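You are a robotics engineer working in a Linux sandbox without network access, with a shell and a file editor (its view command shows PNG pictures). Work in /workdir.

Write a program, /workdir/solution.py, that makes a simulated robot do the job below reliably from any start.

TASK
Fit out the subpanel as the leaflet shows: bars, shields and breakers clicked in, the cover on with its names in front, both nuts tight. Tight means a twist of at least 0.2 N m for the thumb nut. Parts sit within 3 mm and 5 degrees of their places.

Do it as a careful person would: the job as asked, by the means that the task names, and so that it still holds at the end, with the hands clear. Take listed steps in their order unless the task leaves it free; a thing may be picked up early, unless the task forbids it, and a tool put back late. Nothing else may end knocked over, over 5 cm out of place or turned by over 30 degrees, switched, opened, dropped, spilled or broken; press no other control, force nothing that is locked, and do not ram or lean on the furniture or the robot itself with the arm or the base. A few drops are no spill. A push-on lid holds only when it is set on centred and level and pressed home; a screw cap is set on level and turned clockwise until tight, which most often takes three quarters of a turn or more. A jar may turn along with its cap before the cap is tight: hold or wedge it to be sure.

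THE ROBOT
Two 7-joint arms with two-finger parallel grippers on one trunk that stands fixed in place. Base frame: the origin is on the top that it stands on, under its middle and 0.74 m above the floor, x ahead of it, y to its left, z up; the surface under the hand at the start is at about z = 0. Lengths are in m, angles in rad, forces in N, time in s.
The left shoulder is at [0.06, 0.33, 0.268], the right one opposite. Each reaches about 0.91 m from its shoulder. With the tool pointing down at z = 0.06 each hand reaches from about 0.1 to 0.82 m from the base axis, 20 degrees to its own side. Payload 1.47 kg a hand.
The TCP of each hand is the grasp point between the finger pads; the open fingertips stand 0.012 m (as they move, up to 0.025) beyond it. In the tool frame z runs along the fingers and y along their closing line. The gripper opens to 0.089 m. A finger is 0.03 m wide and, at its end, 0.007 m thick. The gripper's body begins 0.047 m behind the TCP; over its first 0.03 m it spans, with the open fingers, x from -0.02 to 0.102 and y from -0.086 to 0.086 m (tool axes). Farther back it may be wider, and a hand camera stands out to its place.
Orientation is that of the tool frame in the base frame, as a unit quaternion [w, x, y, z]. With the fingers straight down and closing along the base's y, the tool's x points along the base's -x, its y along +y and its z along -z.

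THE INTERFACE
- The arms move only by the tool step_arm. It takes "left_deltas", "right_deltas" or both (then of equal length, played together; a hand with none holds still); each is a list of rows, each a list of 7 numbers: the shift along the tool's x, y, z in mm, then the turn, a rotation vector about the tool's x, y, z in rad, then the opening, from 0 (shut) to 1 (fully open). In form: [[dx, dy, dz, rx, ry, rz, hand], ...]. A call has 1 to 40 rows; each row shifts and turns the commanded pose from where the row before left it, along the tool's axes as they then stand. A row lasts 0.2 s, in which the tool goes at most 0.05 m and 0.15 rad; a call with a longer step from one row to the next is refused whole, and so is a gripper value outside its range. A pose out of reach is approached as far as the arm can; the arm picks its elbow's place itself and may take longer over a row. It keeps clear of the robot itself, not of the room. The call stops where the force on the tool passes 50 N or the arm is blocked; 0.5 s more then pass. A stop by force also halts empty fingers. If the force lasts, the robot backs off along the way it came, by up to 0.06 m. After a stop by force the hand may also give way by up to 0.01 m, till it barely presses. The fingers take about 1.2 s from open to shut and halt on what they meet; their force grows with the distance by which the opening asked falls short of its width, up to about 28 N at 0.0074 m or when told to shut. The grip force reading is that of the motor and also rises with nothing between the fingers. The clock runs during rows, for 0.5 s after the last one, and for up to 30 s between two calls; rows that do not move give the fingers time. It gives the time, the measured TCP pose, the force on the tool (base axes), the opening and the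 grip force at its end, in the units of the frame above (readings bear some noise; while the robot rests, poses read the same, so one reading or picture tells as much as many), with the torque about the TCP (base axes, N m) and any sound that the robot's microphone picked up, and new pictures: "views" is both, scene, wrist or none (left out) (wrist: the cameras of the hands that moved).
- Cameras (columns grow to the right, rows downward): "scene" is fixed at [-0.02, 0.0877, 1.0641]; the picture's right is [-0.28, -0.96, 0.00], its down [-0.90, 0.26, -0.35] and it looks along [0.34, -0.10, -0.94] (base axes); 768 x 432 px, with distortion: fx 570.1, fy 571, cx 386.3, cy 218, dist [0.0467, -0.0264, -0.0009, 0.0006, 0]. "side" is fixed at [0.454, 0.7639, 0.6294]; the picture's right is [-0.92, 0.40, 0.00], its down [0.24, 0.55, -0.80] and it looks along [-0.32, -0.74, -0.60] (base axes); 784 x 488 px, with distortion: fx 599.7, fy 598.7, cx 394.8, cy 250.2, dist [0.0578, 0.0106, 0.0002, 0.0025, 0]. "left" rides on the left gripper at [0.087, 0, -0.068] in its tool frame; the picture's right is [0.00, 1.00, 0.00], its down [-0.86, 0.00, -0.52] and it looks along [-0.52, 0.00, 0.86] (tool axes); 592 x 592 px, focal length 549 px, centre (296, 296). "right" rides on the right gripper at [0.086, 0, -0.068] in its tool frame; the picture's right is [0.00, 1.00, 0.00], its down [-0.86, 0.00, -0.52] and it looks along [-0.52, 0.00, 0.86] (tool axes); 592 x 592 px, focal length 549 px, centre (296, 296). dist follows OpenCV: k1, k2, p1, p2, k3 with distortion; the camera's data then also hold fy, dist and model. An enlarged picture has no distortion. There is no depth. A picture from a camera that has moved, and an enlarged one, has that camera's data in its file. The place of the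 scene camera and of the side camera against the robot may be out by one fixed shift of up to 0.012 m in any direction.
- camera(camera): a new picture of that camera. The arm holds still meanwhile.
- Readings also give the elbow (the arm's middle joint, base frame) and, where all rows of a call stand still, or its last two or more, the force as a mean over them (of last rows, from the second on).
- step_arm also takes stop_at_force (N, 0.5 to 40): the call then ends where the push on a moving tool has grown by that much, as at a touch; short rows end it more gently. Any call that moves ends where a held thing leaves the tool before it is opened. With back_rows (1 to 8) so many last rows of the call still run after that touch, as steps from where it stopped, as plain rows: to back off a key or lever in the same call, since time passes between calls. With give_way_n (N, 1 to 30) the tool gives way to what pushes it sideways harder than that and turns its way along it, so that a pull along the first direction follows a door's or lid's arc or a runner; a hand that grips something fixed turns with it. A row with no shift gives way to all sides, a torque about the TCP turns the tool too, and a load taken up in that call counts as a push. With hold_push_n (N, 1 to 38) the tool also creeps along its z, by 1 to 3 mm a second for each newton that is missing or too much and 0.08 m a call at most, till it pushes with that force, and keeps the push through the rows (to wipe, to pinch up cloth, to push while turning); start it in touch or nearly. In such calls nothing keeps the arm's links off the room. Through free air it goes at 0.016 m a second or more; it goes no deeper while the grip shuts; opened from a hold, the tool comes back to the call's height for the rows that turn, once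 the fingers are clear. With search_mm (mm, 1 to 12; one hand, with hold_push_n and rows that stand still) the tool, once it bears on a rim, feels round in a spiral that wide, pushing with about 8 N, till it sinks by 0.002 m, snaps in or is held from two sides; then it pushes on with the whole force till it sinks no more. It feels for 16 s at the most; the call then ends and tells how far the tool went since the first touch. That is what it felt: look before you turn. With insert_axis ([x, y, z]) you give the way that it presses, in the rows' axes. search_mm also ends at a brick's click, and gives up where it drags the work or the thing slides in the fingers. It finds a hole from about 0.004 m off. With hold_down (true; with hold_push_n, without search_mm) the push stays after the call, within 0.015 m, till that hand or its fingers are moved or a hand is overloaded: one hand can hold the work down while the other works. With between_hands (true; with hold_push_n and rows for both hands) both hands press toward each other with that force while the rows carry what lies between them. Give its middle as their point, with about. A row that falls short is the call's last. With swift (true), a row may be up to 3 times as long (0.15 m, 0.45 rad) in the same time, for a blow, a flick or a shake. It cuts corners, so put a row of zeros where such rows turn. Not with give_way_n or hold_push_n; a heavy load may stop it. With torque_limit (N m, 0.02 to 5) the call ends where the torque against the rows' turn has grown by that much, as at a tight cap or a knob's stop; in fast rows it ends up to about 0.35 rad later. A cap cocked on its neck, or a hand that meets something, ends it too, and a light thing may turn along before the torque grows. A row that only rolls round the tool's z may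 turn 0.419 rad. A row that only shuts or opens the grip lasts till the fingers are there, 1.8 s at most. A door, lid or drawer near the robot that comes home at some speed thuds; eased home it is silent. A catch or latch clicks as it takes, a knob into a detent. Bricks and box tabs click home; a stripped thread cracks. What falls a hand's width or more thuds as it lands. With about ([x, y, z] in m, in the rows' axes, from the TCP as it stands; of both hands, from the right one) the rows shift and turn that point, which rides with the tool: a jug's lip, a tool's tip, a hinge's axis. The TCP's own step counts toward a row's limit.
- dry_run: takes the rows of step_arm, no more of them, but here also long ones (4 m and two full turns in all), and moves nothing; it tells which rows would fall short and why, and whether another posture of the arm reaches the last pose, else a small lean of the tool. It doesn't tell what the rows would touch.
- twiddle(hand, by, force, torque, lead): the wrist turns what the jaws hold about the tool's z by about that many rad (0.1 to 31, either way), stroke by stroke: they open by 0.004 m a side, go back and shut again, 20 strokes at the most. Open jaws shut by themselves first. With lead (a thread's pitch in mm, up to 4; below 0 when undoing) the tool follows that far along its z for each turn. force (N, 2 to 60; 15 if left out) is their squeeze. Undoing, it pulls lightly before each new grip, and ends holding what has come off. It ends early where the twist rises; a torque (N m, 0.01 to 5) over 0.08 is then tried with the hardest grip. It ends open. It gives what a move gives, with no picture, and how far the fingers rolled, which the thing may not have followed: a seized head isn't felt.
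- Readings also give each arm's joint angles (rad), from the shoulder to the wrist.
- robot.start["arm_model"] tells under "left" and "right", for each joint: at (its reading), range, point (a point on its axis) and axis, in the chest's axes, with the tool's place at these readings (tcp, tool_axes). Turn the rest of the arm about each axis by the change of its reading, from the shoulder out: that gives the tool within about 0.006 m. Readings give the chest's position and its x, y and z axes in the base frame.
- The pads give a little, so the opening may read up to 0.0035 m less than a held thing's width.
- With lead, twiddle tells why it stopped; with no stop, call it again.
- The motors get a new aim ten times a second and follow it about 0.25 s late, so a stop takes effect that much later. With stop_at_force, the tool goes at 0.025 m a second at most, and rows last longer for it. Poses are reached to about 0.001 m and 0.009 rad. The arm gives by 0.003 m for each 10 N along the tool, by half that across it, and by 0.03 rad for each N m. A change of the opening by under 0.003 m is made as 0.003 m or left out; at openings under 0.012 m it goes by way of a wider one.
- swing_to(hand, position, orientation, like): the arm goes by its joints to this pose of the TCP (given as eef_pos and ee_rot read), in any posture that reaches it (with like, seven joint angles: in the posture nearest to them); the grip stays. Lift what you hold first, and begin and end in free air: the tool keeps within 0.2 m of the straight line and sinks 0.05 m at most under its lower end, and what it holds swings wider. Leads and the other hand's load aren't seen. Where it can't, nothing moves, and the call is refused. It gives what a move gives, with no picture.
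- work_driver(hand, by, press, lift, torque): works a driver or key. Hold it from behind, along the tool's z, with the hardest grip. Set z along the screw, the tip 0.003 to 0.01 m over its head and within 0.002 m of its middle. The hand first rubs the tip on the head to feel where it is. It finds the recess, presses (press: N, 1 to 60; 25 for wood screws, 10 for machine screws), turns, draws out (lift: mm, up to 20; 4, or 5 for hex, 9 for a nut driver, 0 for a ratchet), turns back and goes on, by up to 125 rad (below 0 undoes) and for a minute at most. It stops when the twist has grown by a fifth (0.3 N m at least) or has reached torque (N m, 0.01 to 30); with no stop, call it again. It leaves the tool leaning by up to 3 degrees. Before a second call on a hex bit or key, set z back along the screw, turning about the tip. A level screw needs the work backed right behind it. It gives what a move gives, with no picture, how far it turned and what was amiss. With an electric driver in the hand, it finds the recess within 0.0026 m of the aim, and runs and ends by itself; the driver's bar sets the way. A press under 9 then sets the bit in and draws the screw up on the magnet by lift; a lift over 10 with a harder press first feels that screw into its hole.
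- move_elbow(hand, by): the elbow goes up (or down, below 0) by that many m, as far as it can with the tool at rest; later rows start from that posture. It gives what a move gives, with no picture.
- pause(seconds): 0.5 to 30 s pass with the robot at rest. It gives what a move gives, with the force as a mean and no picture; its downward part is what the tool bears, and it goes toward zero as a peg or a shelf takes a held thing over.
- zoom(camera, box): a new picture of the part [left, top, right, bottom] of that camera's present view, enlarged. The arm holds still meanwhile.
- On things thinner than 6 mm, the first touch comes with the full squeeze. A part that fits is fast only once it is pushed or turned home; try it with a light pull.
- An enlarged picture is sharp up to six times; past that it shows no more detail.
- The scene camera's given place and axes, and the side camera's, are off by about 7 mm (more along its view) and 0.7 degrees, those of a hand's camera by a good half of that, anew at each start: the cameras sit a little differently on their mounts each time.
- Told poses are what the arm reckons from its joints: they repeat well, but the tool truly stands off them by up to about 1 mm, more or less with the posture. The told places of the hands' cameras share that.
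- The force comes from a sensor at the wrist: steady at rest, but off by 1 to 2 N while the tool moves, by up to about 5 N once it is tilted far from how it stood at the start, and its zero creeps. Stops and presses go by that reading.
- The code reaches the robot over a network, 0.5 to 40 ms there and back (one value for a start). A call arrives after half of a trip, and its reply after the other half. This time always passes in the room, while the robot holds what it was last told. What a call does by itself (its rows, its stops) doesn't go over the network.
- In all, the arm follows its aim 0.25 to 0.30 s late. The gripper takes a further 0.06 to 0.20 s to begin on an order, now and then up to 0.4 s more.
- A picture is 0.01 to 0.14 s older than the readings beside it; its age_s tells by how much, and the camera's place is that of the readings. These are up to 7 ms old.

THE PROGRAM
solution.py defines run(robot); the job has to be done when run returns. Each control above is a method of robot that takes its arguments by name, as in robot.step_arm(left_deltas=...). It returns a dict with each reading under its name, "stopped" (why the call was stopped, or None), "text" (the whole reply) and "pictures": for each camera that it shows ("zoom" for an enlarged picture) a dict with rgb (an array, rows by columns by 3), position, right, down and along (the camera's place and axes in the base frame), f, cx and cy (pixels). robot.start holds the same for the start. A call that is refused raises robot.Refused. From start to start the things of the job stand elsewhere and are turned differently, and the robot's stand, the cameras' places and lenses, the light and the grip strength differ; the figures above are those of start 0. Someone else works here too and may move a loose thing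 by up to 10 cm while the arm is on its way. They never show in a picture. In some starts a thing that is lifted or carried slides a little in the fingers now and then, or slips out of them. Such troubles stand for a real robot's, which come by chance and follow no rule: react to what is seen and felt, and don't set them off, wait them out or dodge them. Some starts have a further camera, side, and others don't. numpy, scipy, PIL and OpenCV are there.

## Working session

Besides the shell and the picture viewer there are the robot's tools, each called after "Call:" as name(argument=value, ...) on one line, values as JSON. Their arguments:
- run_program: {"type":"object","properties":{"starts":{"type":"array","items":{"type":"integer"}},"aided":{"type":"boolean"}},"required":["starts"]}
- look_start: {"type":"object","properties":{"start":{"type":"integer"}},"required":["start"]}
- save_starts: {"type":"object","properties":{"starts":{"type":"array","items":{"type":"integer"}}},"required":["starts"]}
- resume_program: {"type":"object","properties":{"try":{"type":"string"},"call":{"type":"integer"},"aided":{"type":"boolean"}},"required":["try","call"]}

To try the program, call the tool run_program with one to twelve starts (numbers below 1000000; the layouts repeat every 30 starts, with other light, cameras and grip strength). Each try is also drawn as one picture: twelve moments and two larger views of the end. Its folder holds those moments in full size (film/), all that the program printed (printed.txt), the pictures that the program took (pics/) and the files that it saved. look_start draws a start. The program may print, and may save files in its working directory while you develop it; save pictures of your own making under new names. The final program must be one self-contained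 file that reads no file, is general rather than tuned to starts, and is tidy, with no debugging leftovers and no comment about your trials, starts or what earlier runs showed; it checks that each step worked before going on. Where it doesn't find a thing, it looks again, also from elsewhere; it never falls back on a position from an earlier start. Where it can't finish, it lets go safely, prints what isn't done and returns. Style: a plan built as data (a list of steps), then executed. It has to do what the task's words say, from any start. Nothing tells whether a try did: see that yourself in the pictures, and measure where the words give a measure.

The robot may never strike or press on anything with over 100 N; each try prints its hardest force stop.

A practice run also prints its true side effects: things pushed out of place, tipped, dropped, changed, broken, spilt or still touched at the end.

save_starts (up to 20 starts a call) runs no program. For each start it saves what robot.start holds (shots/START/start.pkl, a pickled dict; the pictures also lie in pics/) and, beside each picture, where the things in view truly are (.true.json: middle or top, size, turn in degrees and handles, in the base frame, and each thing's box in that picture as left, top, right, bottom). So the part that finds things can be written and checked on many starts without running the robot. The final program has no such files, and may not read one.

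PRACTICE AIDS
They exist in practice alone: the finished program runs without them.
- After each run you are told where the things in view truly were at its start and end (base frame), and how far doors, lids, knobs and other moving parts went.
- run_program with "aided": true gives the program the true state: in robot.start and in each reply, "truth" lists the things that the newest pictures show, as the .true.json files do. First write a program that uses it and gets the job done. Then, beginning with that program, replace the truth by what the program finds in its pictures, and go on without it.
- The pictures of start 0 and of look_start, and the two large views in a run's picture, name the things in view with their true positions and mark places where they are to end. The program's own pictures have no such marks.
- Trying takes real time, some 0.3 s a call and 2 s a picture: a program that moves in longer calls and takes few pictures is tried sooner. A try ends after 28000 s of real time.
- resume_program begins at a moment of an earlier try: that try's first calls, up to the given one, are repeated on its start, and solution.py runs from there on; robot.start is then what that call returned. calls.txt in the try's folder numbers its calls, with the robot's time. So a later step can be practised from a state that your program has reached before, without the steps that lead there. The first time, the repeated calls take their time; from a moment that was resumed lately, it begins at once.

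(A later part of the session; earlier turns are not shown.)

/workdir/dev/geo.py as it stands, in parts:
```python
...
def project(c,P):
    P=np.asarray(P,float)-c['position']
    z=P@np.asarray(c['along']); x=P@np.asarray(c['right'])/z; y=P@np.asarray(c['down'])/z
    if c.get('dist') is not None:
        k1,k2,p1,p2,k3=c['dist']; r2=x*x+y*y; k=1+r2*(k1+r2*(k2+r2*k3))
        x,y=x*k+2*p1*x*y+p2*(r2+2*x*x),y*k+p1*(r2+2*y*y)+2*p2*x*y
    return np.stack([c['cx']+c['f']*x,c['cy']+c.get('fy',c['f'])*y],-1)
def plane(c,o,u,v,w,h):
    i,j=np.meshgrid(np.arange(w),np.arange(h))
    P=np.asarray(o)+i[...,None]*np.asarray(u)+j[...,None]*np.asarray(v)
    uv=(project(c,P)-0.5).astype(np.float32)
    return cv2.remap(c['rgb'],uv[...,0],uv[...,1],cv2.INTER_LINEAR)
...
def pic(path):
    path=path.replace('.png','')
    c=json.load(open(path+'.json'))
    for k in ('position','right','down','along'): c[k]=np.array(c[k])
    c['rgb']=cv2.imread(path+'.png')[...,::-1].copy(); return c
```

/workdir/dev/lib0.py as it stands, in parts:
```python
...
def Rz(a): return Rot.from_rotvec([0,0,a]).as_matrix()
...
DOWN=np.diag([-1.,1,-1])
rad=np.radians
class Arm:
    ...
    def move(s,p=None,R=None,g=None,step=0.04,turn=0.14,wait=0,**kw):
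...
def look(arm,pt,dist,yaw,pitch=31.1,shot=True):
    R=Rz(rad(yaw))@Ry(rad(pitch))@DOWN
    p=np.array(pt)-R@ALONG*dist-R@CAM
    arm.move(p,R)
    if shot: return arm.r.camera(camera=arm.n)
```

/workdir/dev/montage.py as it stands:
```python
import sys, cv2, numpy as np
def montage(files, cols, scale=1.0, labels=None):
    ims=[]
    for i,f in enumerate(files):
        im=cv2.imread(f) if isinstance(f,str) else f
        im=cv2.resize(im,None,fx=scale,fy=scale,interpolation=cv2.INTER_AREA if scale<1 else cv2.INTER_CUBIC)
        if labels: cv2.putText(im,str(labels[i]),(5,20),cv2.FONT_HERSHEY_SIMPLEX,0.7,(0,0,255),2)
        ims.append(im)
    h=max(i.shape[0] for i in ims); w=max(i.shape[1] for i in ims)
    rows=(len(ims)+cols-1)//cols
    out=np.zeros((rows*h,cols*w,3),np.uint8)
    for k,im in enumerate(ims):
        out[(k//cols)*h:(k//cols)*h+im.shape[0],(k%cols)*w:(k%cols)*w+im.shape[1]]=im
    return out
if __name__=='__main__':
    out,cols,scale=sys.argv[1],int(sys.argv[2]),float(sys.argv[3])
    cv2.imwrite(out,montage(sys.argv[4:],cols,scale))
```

View /workdir/view/a.jpg

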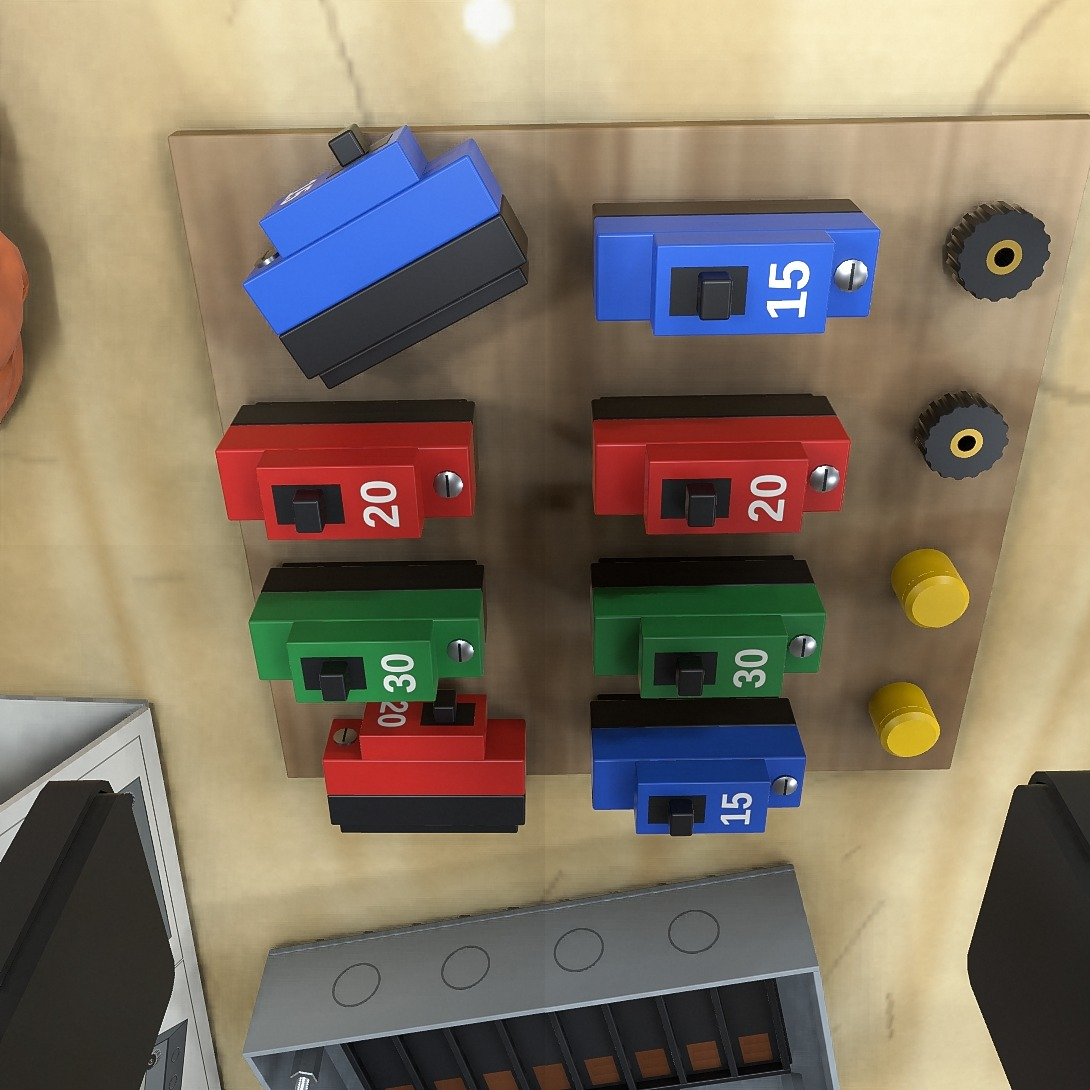

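View /workdir/view/b.jpg

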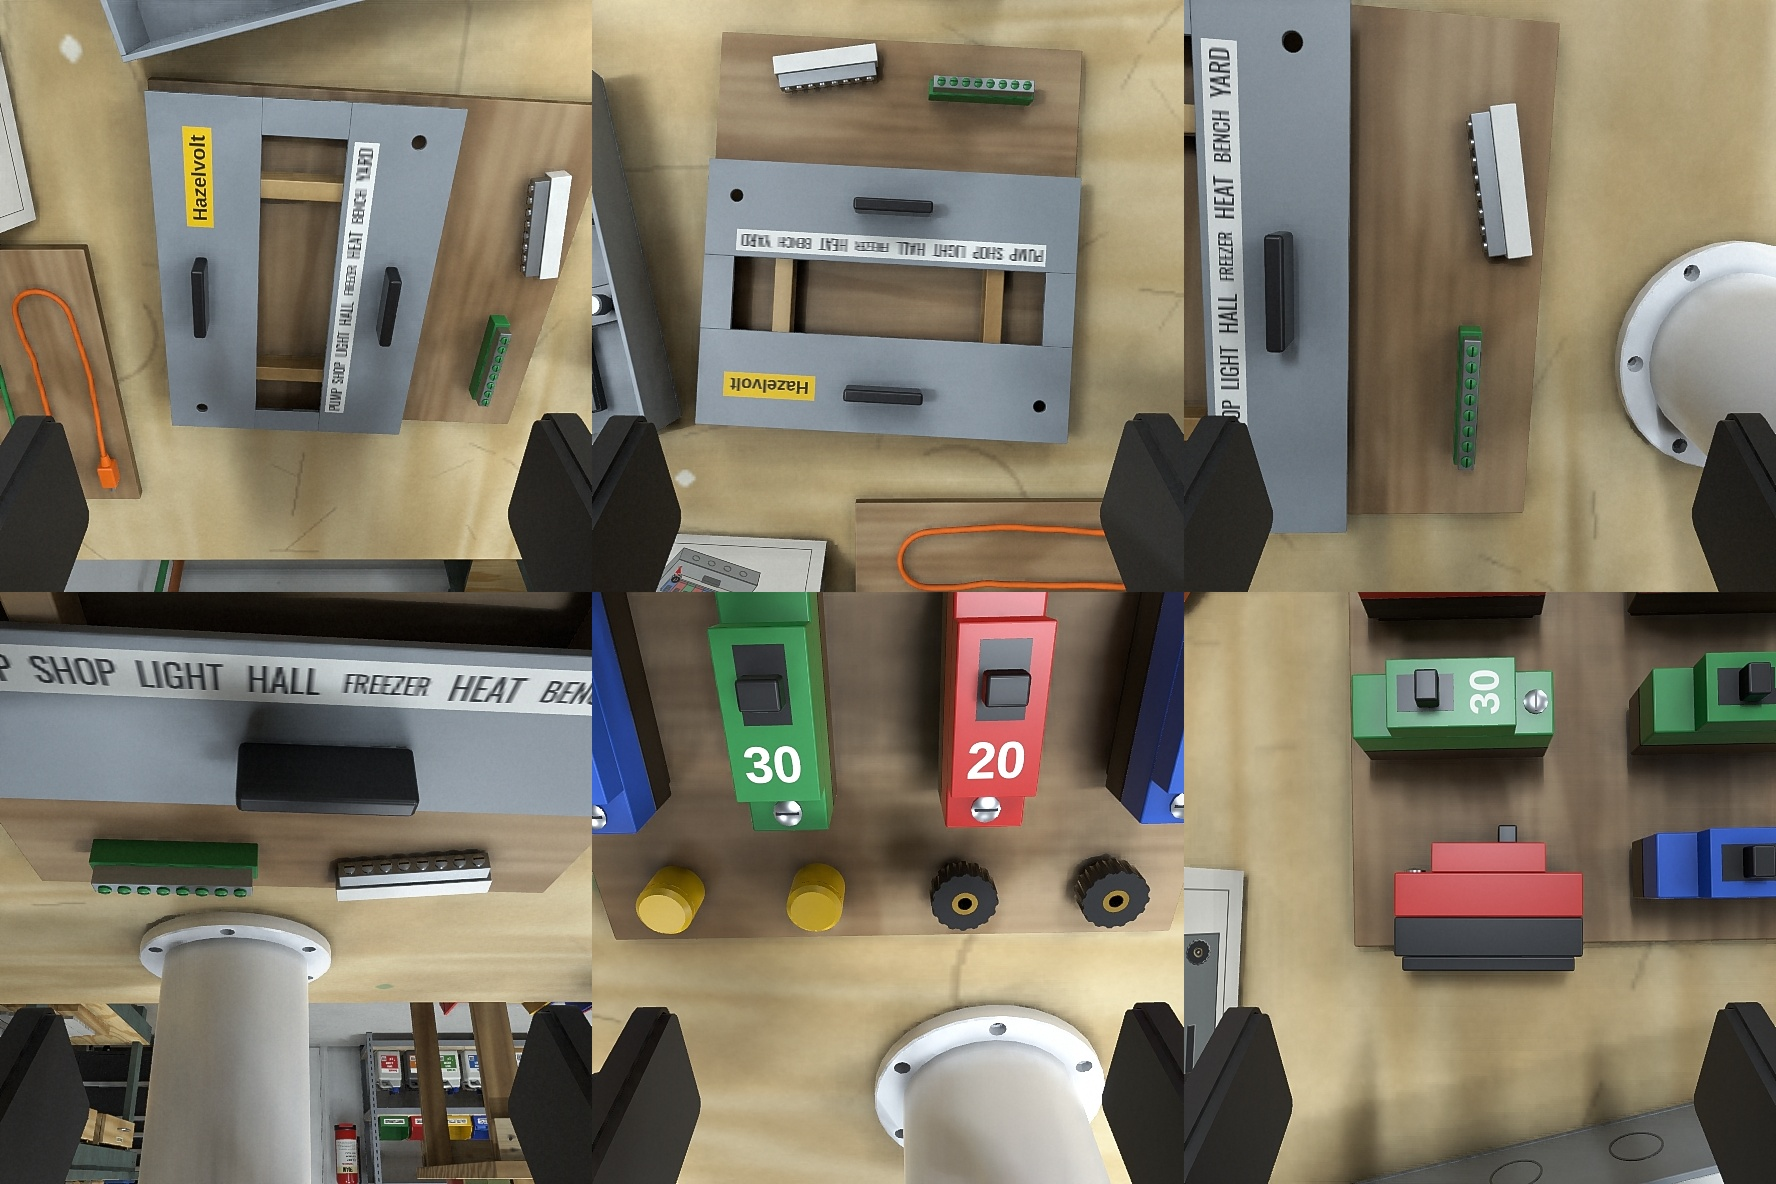

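```bash
cd /workdir; cat > dev/ba.py <<'E'
import sys; sys.path.insert(0,'/workdir/dev')
from geo import *
import glob, itertools
from scipy.spatial.transform import Rotation as Rot
from scipy.optimize import least_squares
def axes(c):
    M=np.stack([c['right'],c['down'],c['along']],1); u,_,v=np.linalg.svd(M); return u@v
def load(run,n):
    fs=[glob.glob(f'/workdir/runs/{run}*/pics/{n+i:03d}_*.png') for i in range(5)]
    out=[pic(fs[0][0])]
    for f in fs[1:]:
        if f and 'zoom' in f[0]: out.append(pic(f[0]))
        else: break
    return out
def corrected(c,x,y=np.zeros(6)):
    A=axes(c); d=dict(c); d['position']=c['position']+A@x[:3]+y[:3]
    A=Rot.from_rotvec(y[3:]).as_matrix()@A@Rot.from_rotvec(x[3:6]).as_matrix()
    d['right'],d['down'],d['along']=A.T; return d
if __name__=='__main__':
  res={}
  for hand,ns in (('left',[2,8,15,21,28,36,42,49,55,64]),('right',[77,83,89,96,102,109,115])):
    sift=cv2.SIFT_create(contrastThreshold=0.015,enable_precise_upscale=True); V=[]
    for n in ns:
        ps=load('004',n); rays=[];des=[]
        for c in ps[1:]:
            k,d=sift.detectAndCompute(cv2.cvtColor(c['rgb'],cv2.COLOR_RGB2GRAY),None)
            uv=np.array([a.pt for a in k])+0.5
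            rays.append(np.c_[(uv-[c['cx'],c['cy']])/c['f'],np.ones(len(uv))]); des.append(d)
        V.append((ps[0],np.vstack(rays),np.vstack(des)))
    M=[]
    for i,j in itertools.combinations(range(len(V)),2):
        m=cv2.BFMatcher().knnMatch(V[i][2],V[j][2],k=2)
        g=np.array([(a.queryIdx,a.trainIdx) for a,b in m if a.distance<0.75*b.distance])
        if len(g): M.append([i,j,V[i][1][g[:,0]],V[j][1][g[:,1]]])
    def resid(x,split=False):
        C=[corrected(v[0],x[:6],x[7+6*k:13+6*k] if len(x)>7 else np.zeros(6)) for k,v in enumerate(V)]; out=[]
        s=np.array([1+x[6],1+x[6],1])
        for i,j,a,b in M:
            da=(a*s)@axes(C[i]).T; db=(b*s)@axes(C[j]).T; n=np.cross(da,db); n/=np.linalg.norm(n,axis=1)[:,None]
            out.append(n@(C[i]['position']-C[j]['position'])*1000)
        if split: return out
        if len(x)>7: out.append((x[7:].reshape(-1,6)*[200,200,200,100,100,100]).ravel())
        return np.concatenate(out)
    x=np.zeros(7)
    for thr,sc in ((15,1),(2,0.3)):
        for m,r in zip(M,resid(x,True)): k=abs(r)<thr; m[2],m[3]=m[2][k],m[3][k]
        x=least_squares(resid,x,loss='cauchy',f_scale=sc,x_scale=1e-3).x
        r=resid(x); print(hand,len(r),np.median(abs(r)),(x[:3]*1000).round(2),np.degrees(x[3:6]).round(2),x[6])
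    x=least_squares(resid,np.r_[x,np.zeros(6*len(V))],loss='cauchy',f_scale=0.2,x_scale=1e-3,max_nfev=30).x
    r=resid(x); print(hand,len(r),np.median(abs(r)),(x[:3]*1000).round(2),np.degrees(x[3:6]).round(2),x[6])
    print((x[7:].reshape(-1,6)*[1000,1000,1000,57.3,57.3,57.3]).round(2))
    for k,n in enumerate(ns): res[n]=(x[:6],x[7+6*k:13+6*k])
  pickle.dump(res,open('/workdir/dev/ba004.pkl','wb'))
E
time python3 dev/ba.py
```

```text
left 1863 0.2687179926598267 [ 0.31 -1.54  3.59] [ 0.1  -0.24  0.44] 0.0047520250141211366
left 1565 0.21919069997028146 [ 0.36 -1.54  3.63] [ 0.1  -0.25  0.44] 0.004865903491717626
left 1625 0.06691170688085038 [ 0.55 -1.33  4.18] [ 0.12 -0.28  0.37] 0.003427855639086635
[[ 0.01  0.44  0.49  0.01 -0.02  0.01]
 [ 0.21  0.64  0.75 -0.03  0.04 -0.01]
 [ 0.84  0.52  0.49 -0.03  0.06  0.02]
 [-0.19  0.42  0.05  0.04 -0.02 -0.04]
 [ 0.01 -0.38  0.32  0.13 -0.01 -0.03]
 [-0.43 -0.   -0.42 -0.07  0.    0.03]
 [-0.02 -0.43 -0.38  0.06  0.02  0.02]
 [-0.22 -0.46 -0.31  0.06 -0.01 -0.02]
 [-0.47 -0.07 -0.89 -0.06 -0.12 -0.02]
 [ 0.61 -0.61 -0.14  0.12  0.01 -0.02]]
right 684 0.3764024009967032 [-1.73 -1.57 -2.49] [ 0.36 -0.23  0.56] 0.002672079764779843
right 495 0.2141952354389069 [-1.71 -1.57 -2.42] [ 0.36 -0.23  0.5 ] 0.0038281601931595237
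right 537 0.10722347984361434 [-2.08 -1.96  0.22] [ 0.32 -0.13  0.3 ] 0.00032902274324706626
[[ 0.04  0.02 -0.18 -0.02 -0.01  0.02]
 [-0.16  0.1  -0.76 -0.11 -0.01  0.  ]
 [ 0.2   0.29 -0.31 -0.03 -0.01 -0.  ]
 [ 0.12  0.03  0.05  0.05 -0.04 -0.02]
 [-0.25 -0.95  0.33  0.25 -0.   -0.01]
 [ 1.77  0.05  0.19 -0.13  0.06  0.05]
 [-0.48  0.03  0.51  0.04  0.13 -0.08]]
real	0m9.604s
user	0m14.440s
sys	0m0.525s
```

```bash
cd /workdir; cat > dev/sweep.py <<'E'
import sys; sys.path.insert(0,'/workdir/dev')
from ba import *
res=pickle.load(open('/workdir/dev/ba004.pkl','rb'))
def views(n):
    out=[corrected(c,*res[n]) for c in load('004',n)]
    if n<75:
        for c in out: c['f']/=1.0034
    return out
def best(vs,P):
    return min(vs[1:],key=lambda c:abs(project(c,P)-296).max())
def patch(vs,P,r=0.003):
    return plane(best(vs,P),P-[r,r,0],[r/10,0,0],[0,r/10,0],21,21).astype(float)
def sweep(n,others,m,r=0.003):
    V=views(n); O=[views(k) for k in others]; c=V[0]; out=[]
    for mm in m:
        u,v=20+np.array(mm)*300/592
        d=c['along']+c['right']*(u-296)/c['f']+c['down']*(v-296)/c['f']; sc=[]
        for z in np.arange(0,0.08,0.0002):
            P=c['position']+d*(z-c['position'][2])/d[2]
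            a=patch(V,P,r); a-=a.mean((0,1)); s=[]
            for o in O:
                b=patch(o,P,r); b-=b.mean((0,1)); s.append((a*b).sum()/np.sqrt((a*a).sum()*(b*b).sum()+1e-6))
            sc.append((np.mean(sorted(s)[-2:]),P))
        out.append(max(sc,key=lambda t:t[0]))
    return out
if __name__=='__main__':
    pts=dict(rim1=(165,218),rim2=(736,87),rim3=(918,887),rim4=(348,1018),w1=(258,282),w2=(313,270),w3=(367,509),w4=(312,521),wi1=(272,291),wi3=(354,500),wf=(279,296),g1=(329,589),g2=(384,577),g3=(438,815),g4=(383,827),gi1=(342,598),gi3=(425,806),gf=(347,598),cu1=(513,265),cu2=(574,251),cu3=(583,292),cu8=(702,809),cu8b=(641,822),fr1=(358,274),fr2=(586,222),fr3=(724,828),fr4=(496,880),lug1=(702,401),lug2=(751,616),blk=(730,361),blk2=(746,435),stud1=(680,147),hex1=(663,178),stud2=(402,958))
    out=[]
    for k,m in pts.items(): out+=sweep(2,[8,15,21,28],[m],0.008 if 'lug' in k else 0.003)
    P=np.array([o[1] for o in out]); c=P[:4].mean(0); e=P[3]-P[0]+P[2]-P[1]; a=np.arctan2(e[1],e[0]); print(c,np.degrees(a))
    R=Rot.from_rotvec([0,0,a]).as_matrix(); c[2]=0
    for k,o in zip(pts,out): print(k,round(o[0],2),((o[1]-c)@R*1000).round(1))
E
time python3 dev/sweep.py
```

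```text
[0.32685858 0.02010094 0.05585   ] 12.804093900464547
rim1 0.71 [-121.7  -87.    56.8]
rim2 0.82 [-122.2   87.    55.8]
rim3 0.73 [121.9  87.   55. ]
rim4 0.71 [122.  -87.   55.8]
w1 0.97 [-106.2  -70.6   26.2]
w2 0.96 [-106.   -52.3   26.2]
w3 0.94 [-26.3 -52.5  26.2]
w4 0.97 [-26.5 -70.8  26.2]
wi1 0.92 [-102.3  -66.9   26.2]
wi3 0.69 [-30.1 -55.8  27.2]
wf 0.8 [-100.3  -65.    26. ]
g1 0.87 [ -3.7 -70.2  26.8]
g2 0.76 [ -3.6 -51.9  26.6]
g3 0.69 [ 75.6 -52.   26.4]
g4 0.92 [ 75.3 -70.1  27.2]
gi1 0.9 [  0.  -66.8  26.4]
gi3 0.75 [ 71.7 -55.4  27. ]
gf 0.85 [  0.4 -65.2  26.4]
cu1 0.98 [-96.3  11.7  13.8]
cu2 0.94 [-96.3  32.8  14.2]
cu3 0.93 [-82.1  32.6  14.4]
cu8 0.9 [95.9 32.9 14.6]
cu8b 0.98 [95.7 12.  14.4]
fr1 0.87 [-103.8  -39.3   18.2]
fr2 0.83 [-105.4   39.    12.4]
fr3 0.89 [102.7  38.4  18. ]
fr4 0.6 [104.5 -40.   12. ]
lug1 0.93 [-35.3  59.7  36.2]
lug2 0.86 [34.2 59.7 36.2]
blk 0.72 [-47.6  74.1  21.4]
blk2 0.81 [-23.6  76.9   6.4]
stud1 0.67 [-103.    63.5   72.4]
hex1 0.79 [-100.8   59.9   55.4]
stud2 0.57 [102.7 -63.9  71.8]
real	0m13.698s
user	0m13.800s
sys	0m0.092s
```

```bash
cd /workdir; cat > dev/ortho.py <<'E'
import sys; sys.path.insert(0,'/workdir/dev')
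from sweep import *
from montage import montage
def ortho(vs,o,ex,ey,w,h,s=6,grid=5):
    o=np.array(o,float); ex=np.array(ex,float); ey=np.array(ey,float)
    i,j=np.meshgrid((np.arange(w*s)+.5)/s-w/2,h/2-(np.arange(h*s)+.5)/s)
    P=o+(i[...,None]*ex+j[...,None]*ey)/1000; im=np.zeros(P.shape,np.uint8)
    for c in vs:
        uv=(project(c,P)-.5).astype(np.float32); ok=(uv.min(-1)>1)&(uv[...,0]<c['rgb'].shape[1]-2)&(uv[...,1]<c['rgb'].shape[0]-2)
        im[ok]=cv2.remap(c['rgb'],uv[...,0],uv[...,1],cv2.INTER_CUBIC)[ok]
    im=((im[...,::-1]/255.)**0.75*255).astype(np.uint8).copy()
    for x in range(-(w//2//grid)*grid,w//2+1,grid):
        for y in range(-(h//2//grid)*grid,h//2+1,grid):
            cv2.circle(im,(int((x+w/2)*s),int((h/2-y)*s)),2 if x%(2*grid)==0 and y%(2*grid)==0 else 1,(0,255,255) if x and y else (255,0,255),-1)
        if x%(2*grid)==0: cv2.putText(im,str(x),(int((x+w/2)*s)-10,12),0,0.4,(255,255,255),1)
    for y in range(-(h//2//(2*grid))*2*grid,h//2+1,2*grid): cv2.putText(im,str(y),(0,int((h/2-y)*s)+4),0,0.4,(255,255,255),1)
    return im
def flat(n,o,yaw,w,h,s=6,grid=5):
    a=np.radians(yaw); return ortho(views(n),o,[np.cos(a),np.sin(a),0],[-np.sin(a),np.cos(a),0],w,h,s,grid)
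if __name__=='__main__':
    a=np.radians(-93)
    ims=[flat(115,[0.38,-0.172,0.034],180,90,70,7),
     np.vstack([flat(64,[0.187,0.237,0.020],-83,90,34,7),flat(64,[0.204,0.342,0.027],-93,90,36,7)]),
     np.hstack([flat(109,[0.198,-0.247,0.029],90,45,40,7),flat(109,[0.199,-0.307,0.025],90,45,40,7)]),
     flat(109,[0.281,-0.307,0.062],0,90,40,7)]
    top=np.hstack(ims[:2]); mid=np.hstack(ims[2:])
    cov=flat(49,[0.345,0.278,0.028],-93,252,180,5)
    cv2.imwrite('view/a.jpg',np.vstack([top,mid,cov]),[1,92])
E
python3 dev/ortho.py
```

```text
(no output)
```

View /workdir/view/a.jpg

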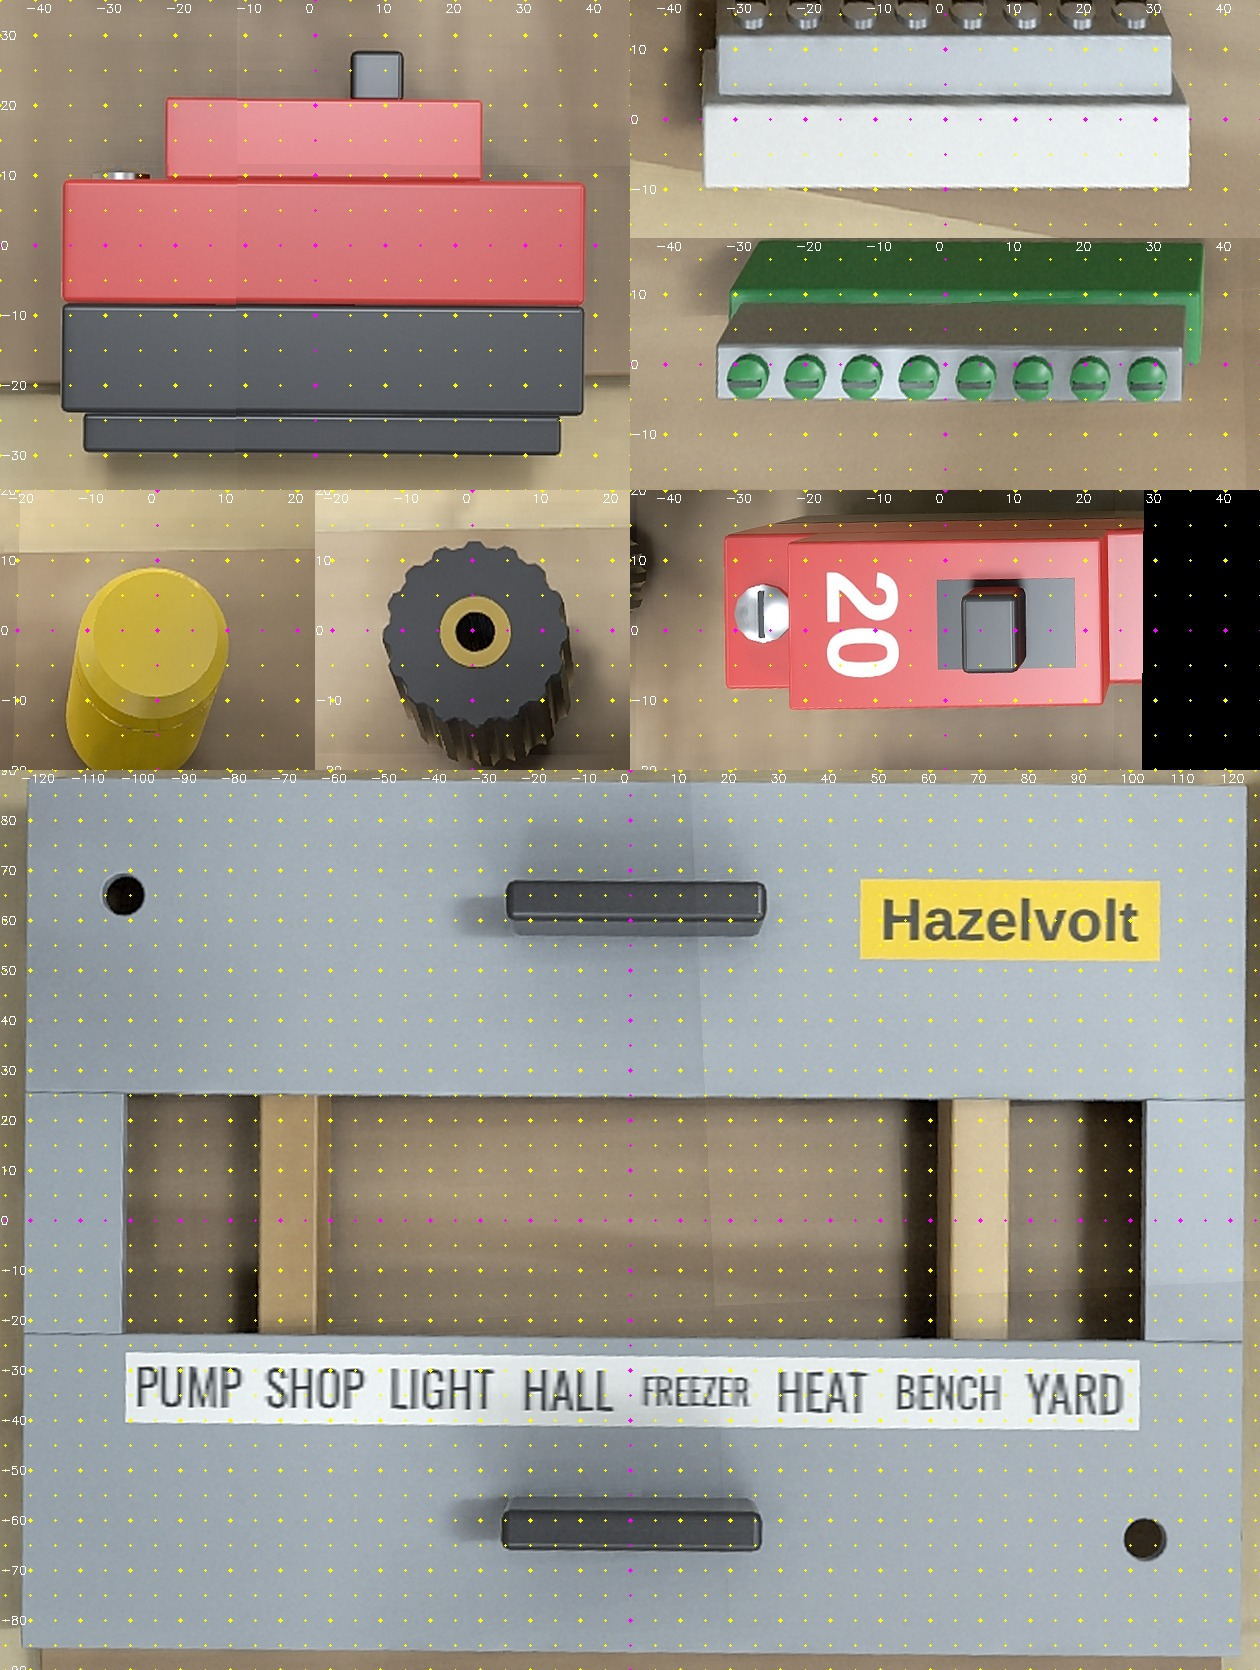

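```bash
cd /workdir; cat dev/lib0.py > solution.py; cat >> solution.py <<'E'
def run(robot):
    L=Arm(robot,'left'); R=Arm(robot,'right')
    P=np.array([0.33,0.15,0.25])
    L.move(P,DOWN)
    look(R,[0.33,-0.25,0.0],0.4,90,0,False)
    look(R,P+[0,0,0.06],0.38,90,-58.9)
    L.move(P,Rz(rad(90))@DOWN); L.move(P,Rz(rad(180))@DOWN); L.move(P,Rz(rad(270))@DOWN)
    for g in (0.089,0.046,0.012,0):
        L.move(g=g)
        robot.camera(camera='right'); robot.camera(camera='left')
    print(robot.dry_run(left_deltas=[[0,0,0,0,0,-3,1],[0,0,0,0,0,3,1],[900,0,0,0,0,0,1]]))
    print({k:v for k,v in robot.pause(seconds=0.5).items() if k!='truth'})
E
```

```text
(no output)
```

Call:
run_program(starts=[0], aided=true)

```text
start 0: the program ran to its end; ended at 22 s after 21 calls; force stops 0; side effects: none; picture: runs/005_start0/film.png
truly, at the start (base frame, m): subpanel box middle [0.326, 0.021, 0.036], turned 13.0 degrees; panel cover middle [0.345, 0.278, 0.037], turned -93.0 degrees; neutral bar middle [0.187, 0.237, 0.015], turned 97.0 degrees; ground bar middle [0.204, 0.342, 0.02], turned -93.0 degrees; lug shield middle [0.198, -0.187, 0.019], turned -90.0 degrees; lug shield middle [0.198, -0.247, 0.019], turned -90.0 degrees; thirty amp breaker middle [0.393, -0.245, 0.039], turned -90.0 degrees; twenty amp breaker middle [0.281, -0.307, 0.039], turned -90.0 degrees; fifteen amp breaker middle [0.382, -0.373, 0.021], turned 101.0 degrees; fifteen amp breaker middle [0.28, -0.183, 0.039], turned -90.0 degrees; twenty amp breaker middle [0.38, -0.172, 0.021], turned 76.0 degrees; thirty amp breaker middle [0.28, -0.245, 0.039], turned -90.0 degrees; twenty amp breaker middle [0.394, -0.307, 0.039], turned -90.0 degrees; fifteen amp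 breaker middle [0.281, -0.369, 0.039], turned -90.0 degrees; thumb nut middle [0.199, -0.307, 0.017], turned -90.0 degrees; thumb nut middle [0.199, -0.367, 0.017], turned -90.0 degrees
truly, at the end (base frame, m): subpanel box middle [0.326, 0.021, 0.036], turned 13.0 degrees; panel cover middle [0.345, 0.278, 0.037], turned -93.0 degrees; neutral bar middle [0.187, 0.237, 0.015], turned 97.0 degrees; ground bar middle [0.204, 0.342, 0.02], turned -93.0 degrees; lug shield middle [0.198, -0.187, 0.019], turned -90.0 degrees; lug shield middle [0.198, -0.247, 0.019], turned -90.0 degrees; thirty amp breaker middle [0.393, -0.245, 0.039], turned -90.0 degrees; twenty amp breaker middle [0.281, -0.307, 0.039], turned -90.0 degrees; fifteen amp breaker middle [0.382, -0.373, 0.021], turned 101.0 degrees; fifteen amp breaker middle [0.28, -0.183, 0.039], turned -90.0 degrees; twenty amp breaker middle [0.38, -0.172, 0.021], turned 76.0 degrees; thirty amp breaker middle [0.28, -0.245, 0.039], turned -90.0 degrees; twenty amp breaker middle [0.394, -0.307, 0.039], turned -90.0 degrees; fifteen amp breaker middle [0.281, -0.369, 0.039], turned -90.0 degrees; thumb nut middle [0.199, -0.307, 0.017], turned -90.0 degrees; thumb nut middle [0.199, -0.367, 0.017], turned -90.0 degrees
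 76.0, 'tilt': 90, 'foot_top_z': [0.009, 0.034]}, {'name': 'thirty amp breaker', 'centre': [0.28, -0.245, 0.039], 'size': [0.025, 0.076, 0.06], 'yaw': -90.0, 'tilt': 0, 'foot_top_z': [0.009, 0.069]}, {'name': 'twenty amp breaker', 'centre': [0.394, -0.307, 0.039], 'size': [0.025, 0.076, 0.06], 'yaw': -90.0, 'tilt': 0, 'foot_top_z': [0.009, 0.069]}, {'name': 'fifteen amp breaker', 'centre': [0.281, -0.369, 0.039], 'size': [0.025, 0.076, 0.06], 'yaw': -90.0, 'tilt': 0, 'foot_top_z': [0.009, 0.069]}, {'name': 'thumb nut', 'centre': [0.199, -0.307, 0.017], 'size': [0.027, 0.027, 0.016], 'yaw': -90.0, 'tilt': 0, 'foot_top_z': [0.009, 0.025]}, {'name': 'thumb nut', 'centre': [0.199, -0.367, 0.017], 'size': [0.027, 0.027, 0.016], 'yaw': -90.0, 'tilt': 0, 'foot_top_z': [0.009, 0.025]}], 'pictures': {}}
{'stopped': None, 'text': 'time_s: 21.7\nleft_eef_pos: [0.33, 0.1501, 0.2497]\nleft_ee_rot: [0.001, 0.706, 0.708, 0.001]\nleft_force: [0.1, 0.1, -0.1]\nleft_mean force: [0.21, 0.04, -0.1]\nleft_torque: [-0.03, 0.02, 0.0]\nleft_opening: 0.0\nleft_finger_force: 22.5\nleft_joint angles: [-0.501, -0.848, 0.833, 2.417, 0.597, 1.408, 1.592]\nleft_elbow: [-0.094, 0.2018, 0.4883]\nright_eef_pos: [0.3302, -0.1265, 0.3491]\nright_ee_rot: [0.348, -0.613, 0.617, 0.349]\nright_force: [0.0, 0.2, 0.0]\nright_mean force: [-0.11, 0.15, 0.04]\nright_torque: [-0.01, 0.0, -0.01]\nright_opening: 0.0889\nright_finger_force: 0.0\nright_joint angles: [-0.209, -0.726, 0.152, 2.585, 1.122, 1.525, 1.26]\nright_elbow: [-0.091, -0.2901, 0.5221]\nchest position: [0.0, -0.0001, 0.268]\nchest axes: [[1.0, 0.0, 0.0], [0.0, 1.0, 0.0], [0.0, 0.0, 1.0]]', 'time_s': 21.7, 'left_eef_pos': [0.33, 0.1501, 0.2497], 'left_ee_rot': [0.001, 0.706, 0.708, 0.001], 'left_force': [0.1, 0.1, -0.1], 'left_mean force': [0.21, 0.04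, -0.1], 'left_torque': [-0.03, 0.02, 0.0], 'left_opening': 0.0, 'left_finger_force': 22.5, 'left_joint angles': [-0.501, -0.848, 0.833, 2.417, 0.597, 1.408, 1.592], 'left_elbow': [-0.094, 0.2018, 0.4883], 'right_eef_pos': [0.3302, -0.1265, 0.3491], 'right_ee_rot': [0.348, -0.613, 0.617, 0.349], 'right_force': [0.0, 0.2, 0.0], 'right_mean force': [-0.11, 0.15, 0.04], 'right_torque': [-0.01, 0.0, -0.01], 'right_opening': 0.0889, 'right_finger_force': 0.0, 'right_joint angles': [-0.209, -0.726, 0.152, 2.585, 1.122, 1.525, 1.26], 'right_elbow': [-0.091, -0.2901, 0.5221], 'chest position': [0.0, -0.0001, 0.268], 'chest axes': [[1.0, 0.0, 0.0], [0.0, 1.0, 0.0], [0.0, 0.0, 1.0]], 'pictures': {}}
```

```bash
cd /workdir; grep -a "stopped" runs/005_start0/printed.txt | head -1 | sed "s/'truth.*//" | cut -c1-1200; ls runs/005_start0/pics/*.png | xargs -n1 basename | tr '\n' ' '; python3 - <<'E'
import sys; sys.path.insert(0,'/workdir/dev')
from ortho import *
fs=sorted(glob.glob('runs/005_start0/pics/0*_right.png'))[1:4]
ims=[ortho([corrected(pic(f),res[77][0])],[0.33,0.15-0.015,0.25+0.06],[1,0,0],[0,0,1],200,200,3,10) for f in fs]
ims+=sorted(glob.glob('runs/005_start0/pics/0*_left.png'))[2:5]
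cv2.imwrite('view/a.jpg',montage(ims,3))
E
```

```text
{'stopped': None, 'text': "left hand would fall short: row 1, 2, 3 (row 1: the arm would meet the robot's body; short by 0.0 m and 1.222 rad; no clear posture reaches the last pose from here)", 'left hand would fall short': "row 1, 2, 3 (row 1: the arm would meet the robot's body; short by 0.0 m and 1.222 rad; no clear posture reaches the last pose from here)", 
000_left.png 000_right.png 000_scene.png 000_side.png 005_right.png 011_right.png 012_left.png 015_right.png 016_left.png 018_right.png 019_left.png 021_right.png 022_left.png 
```

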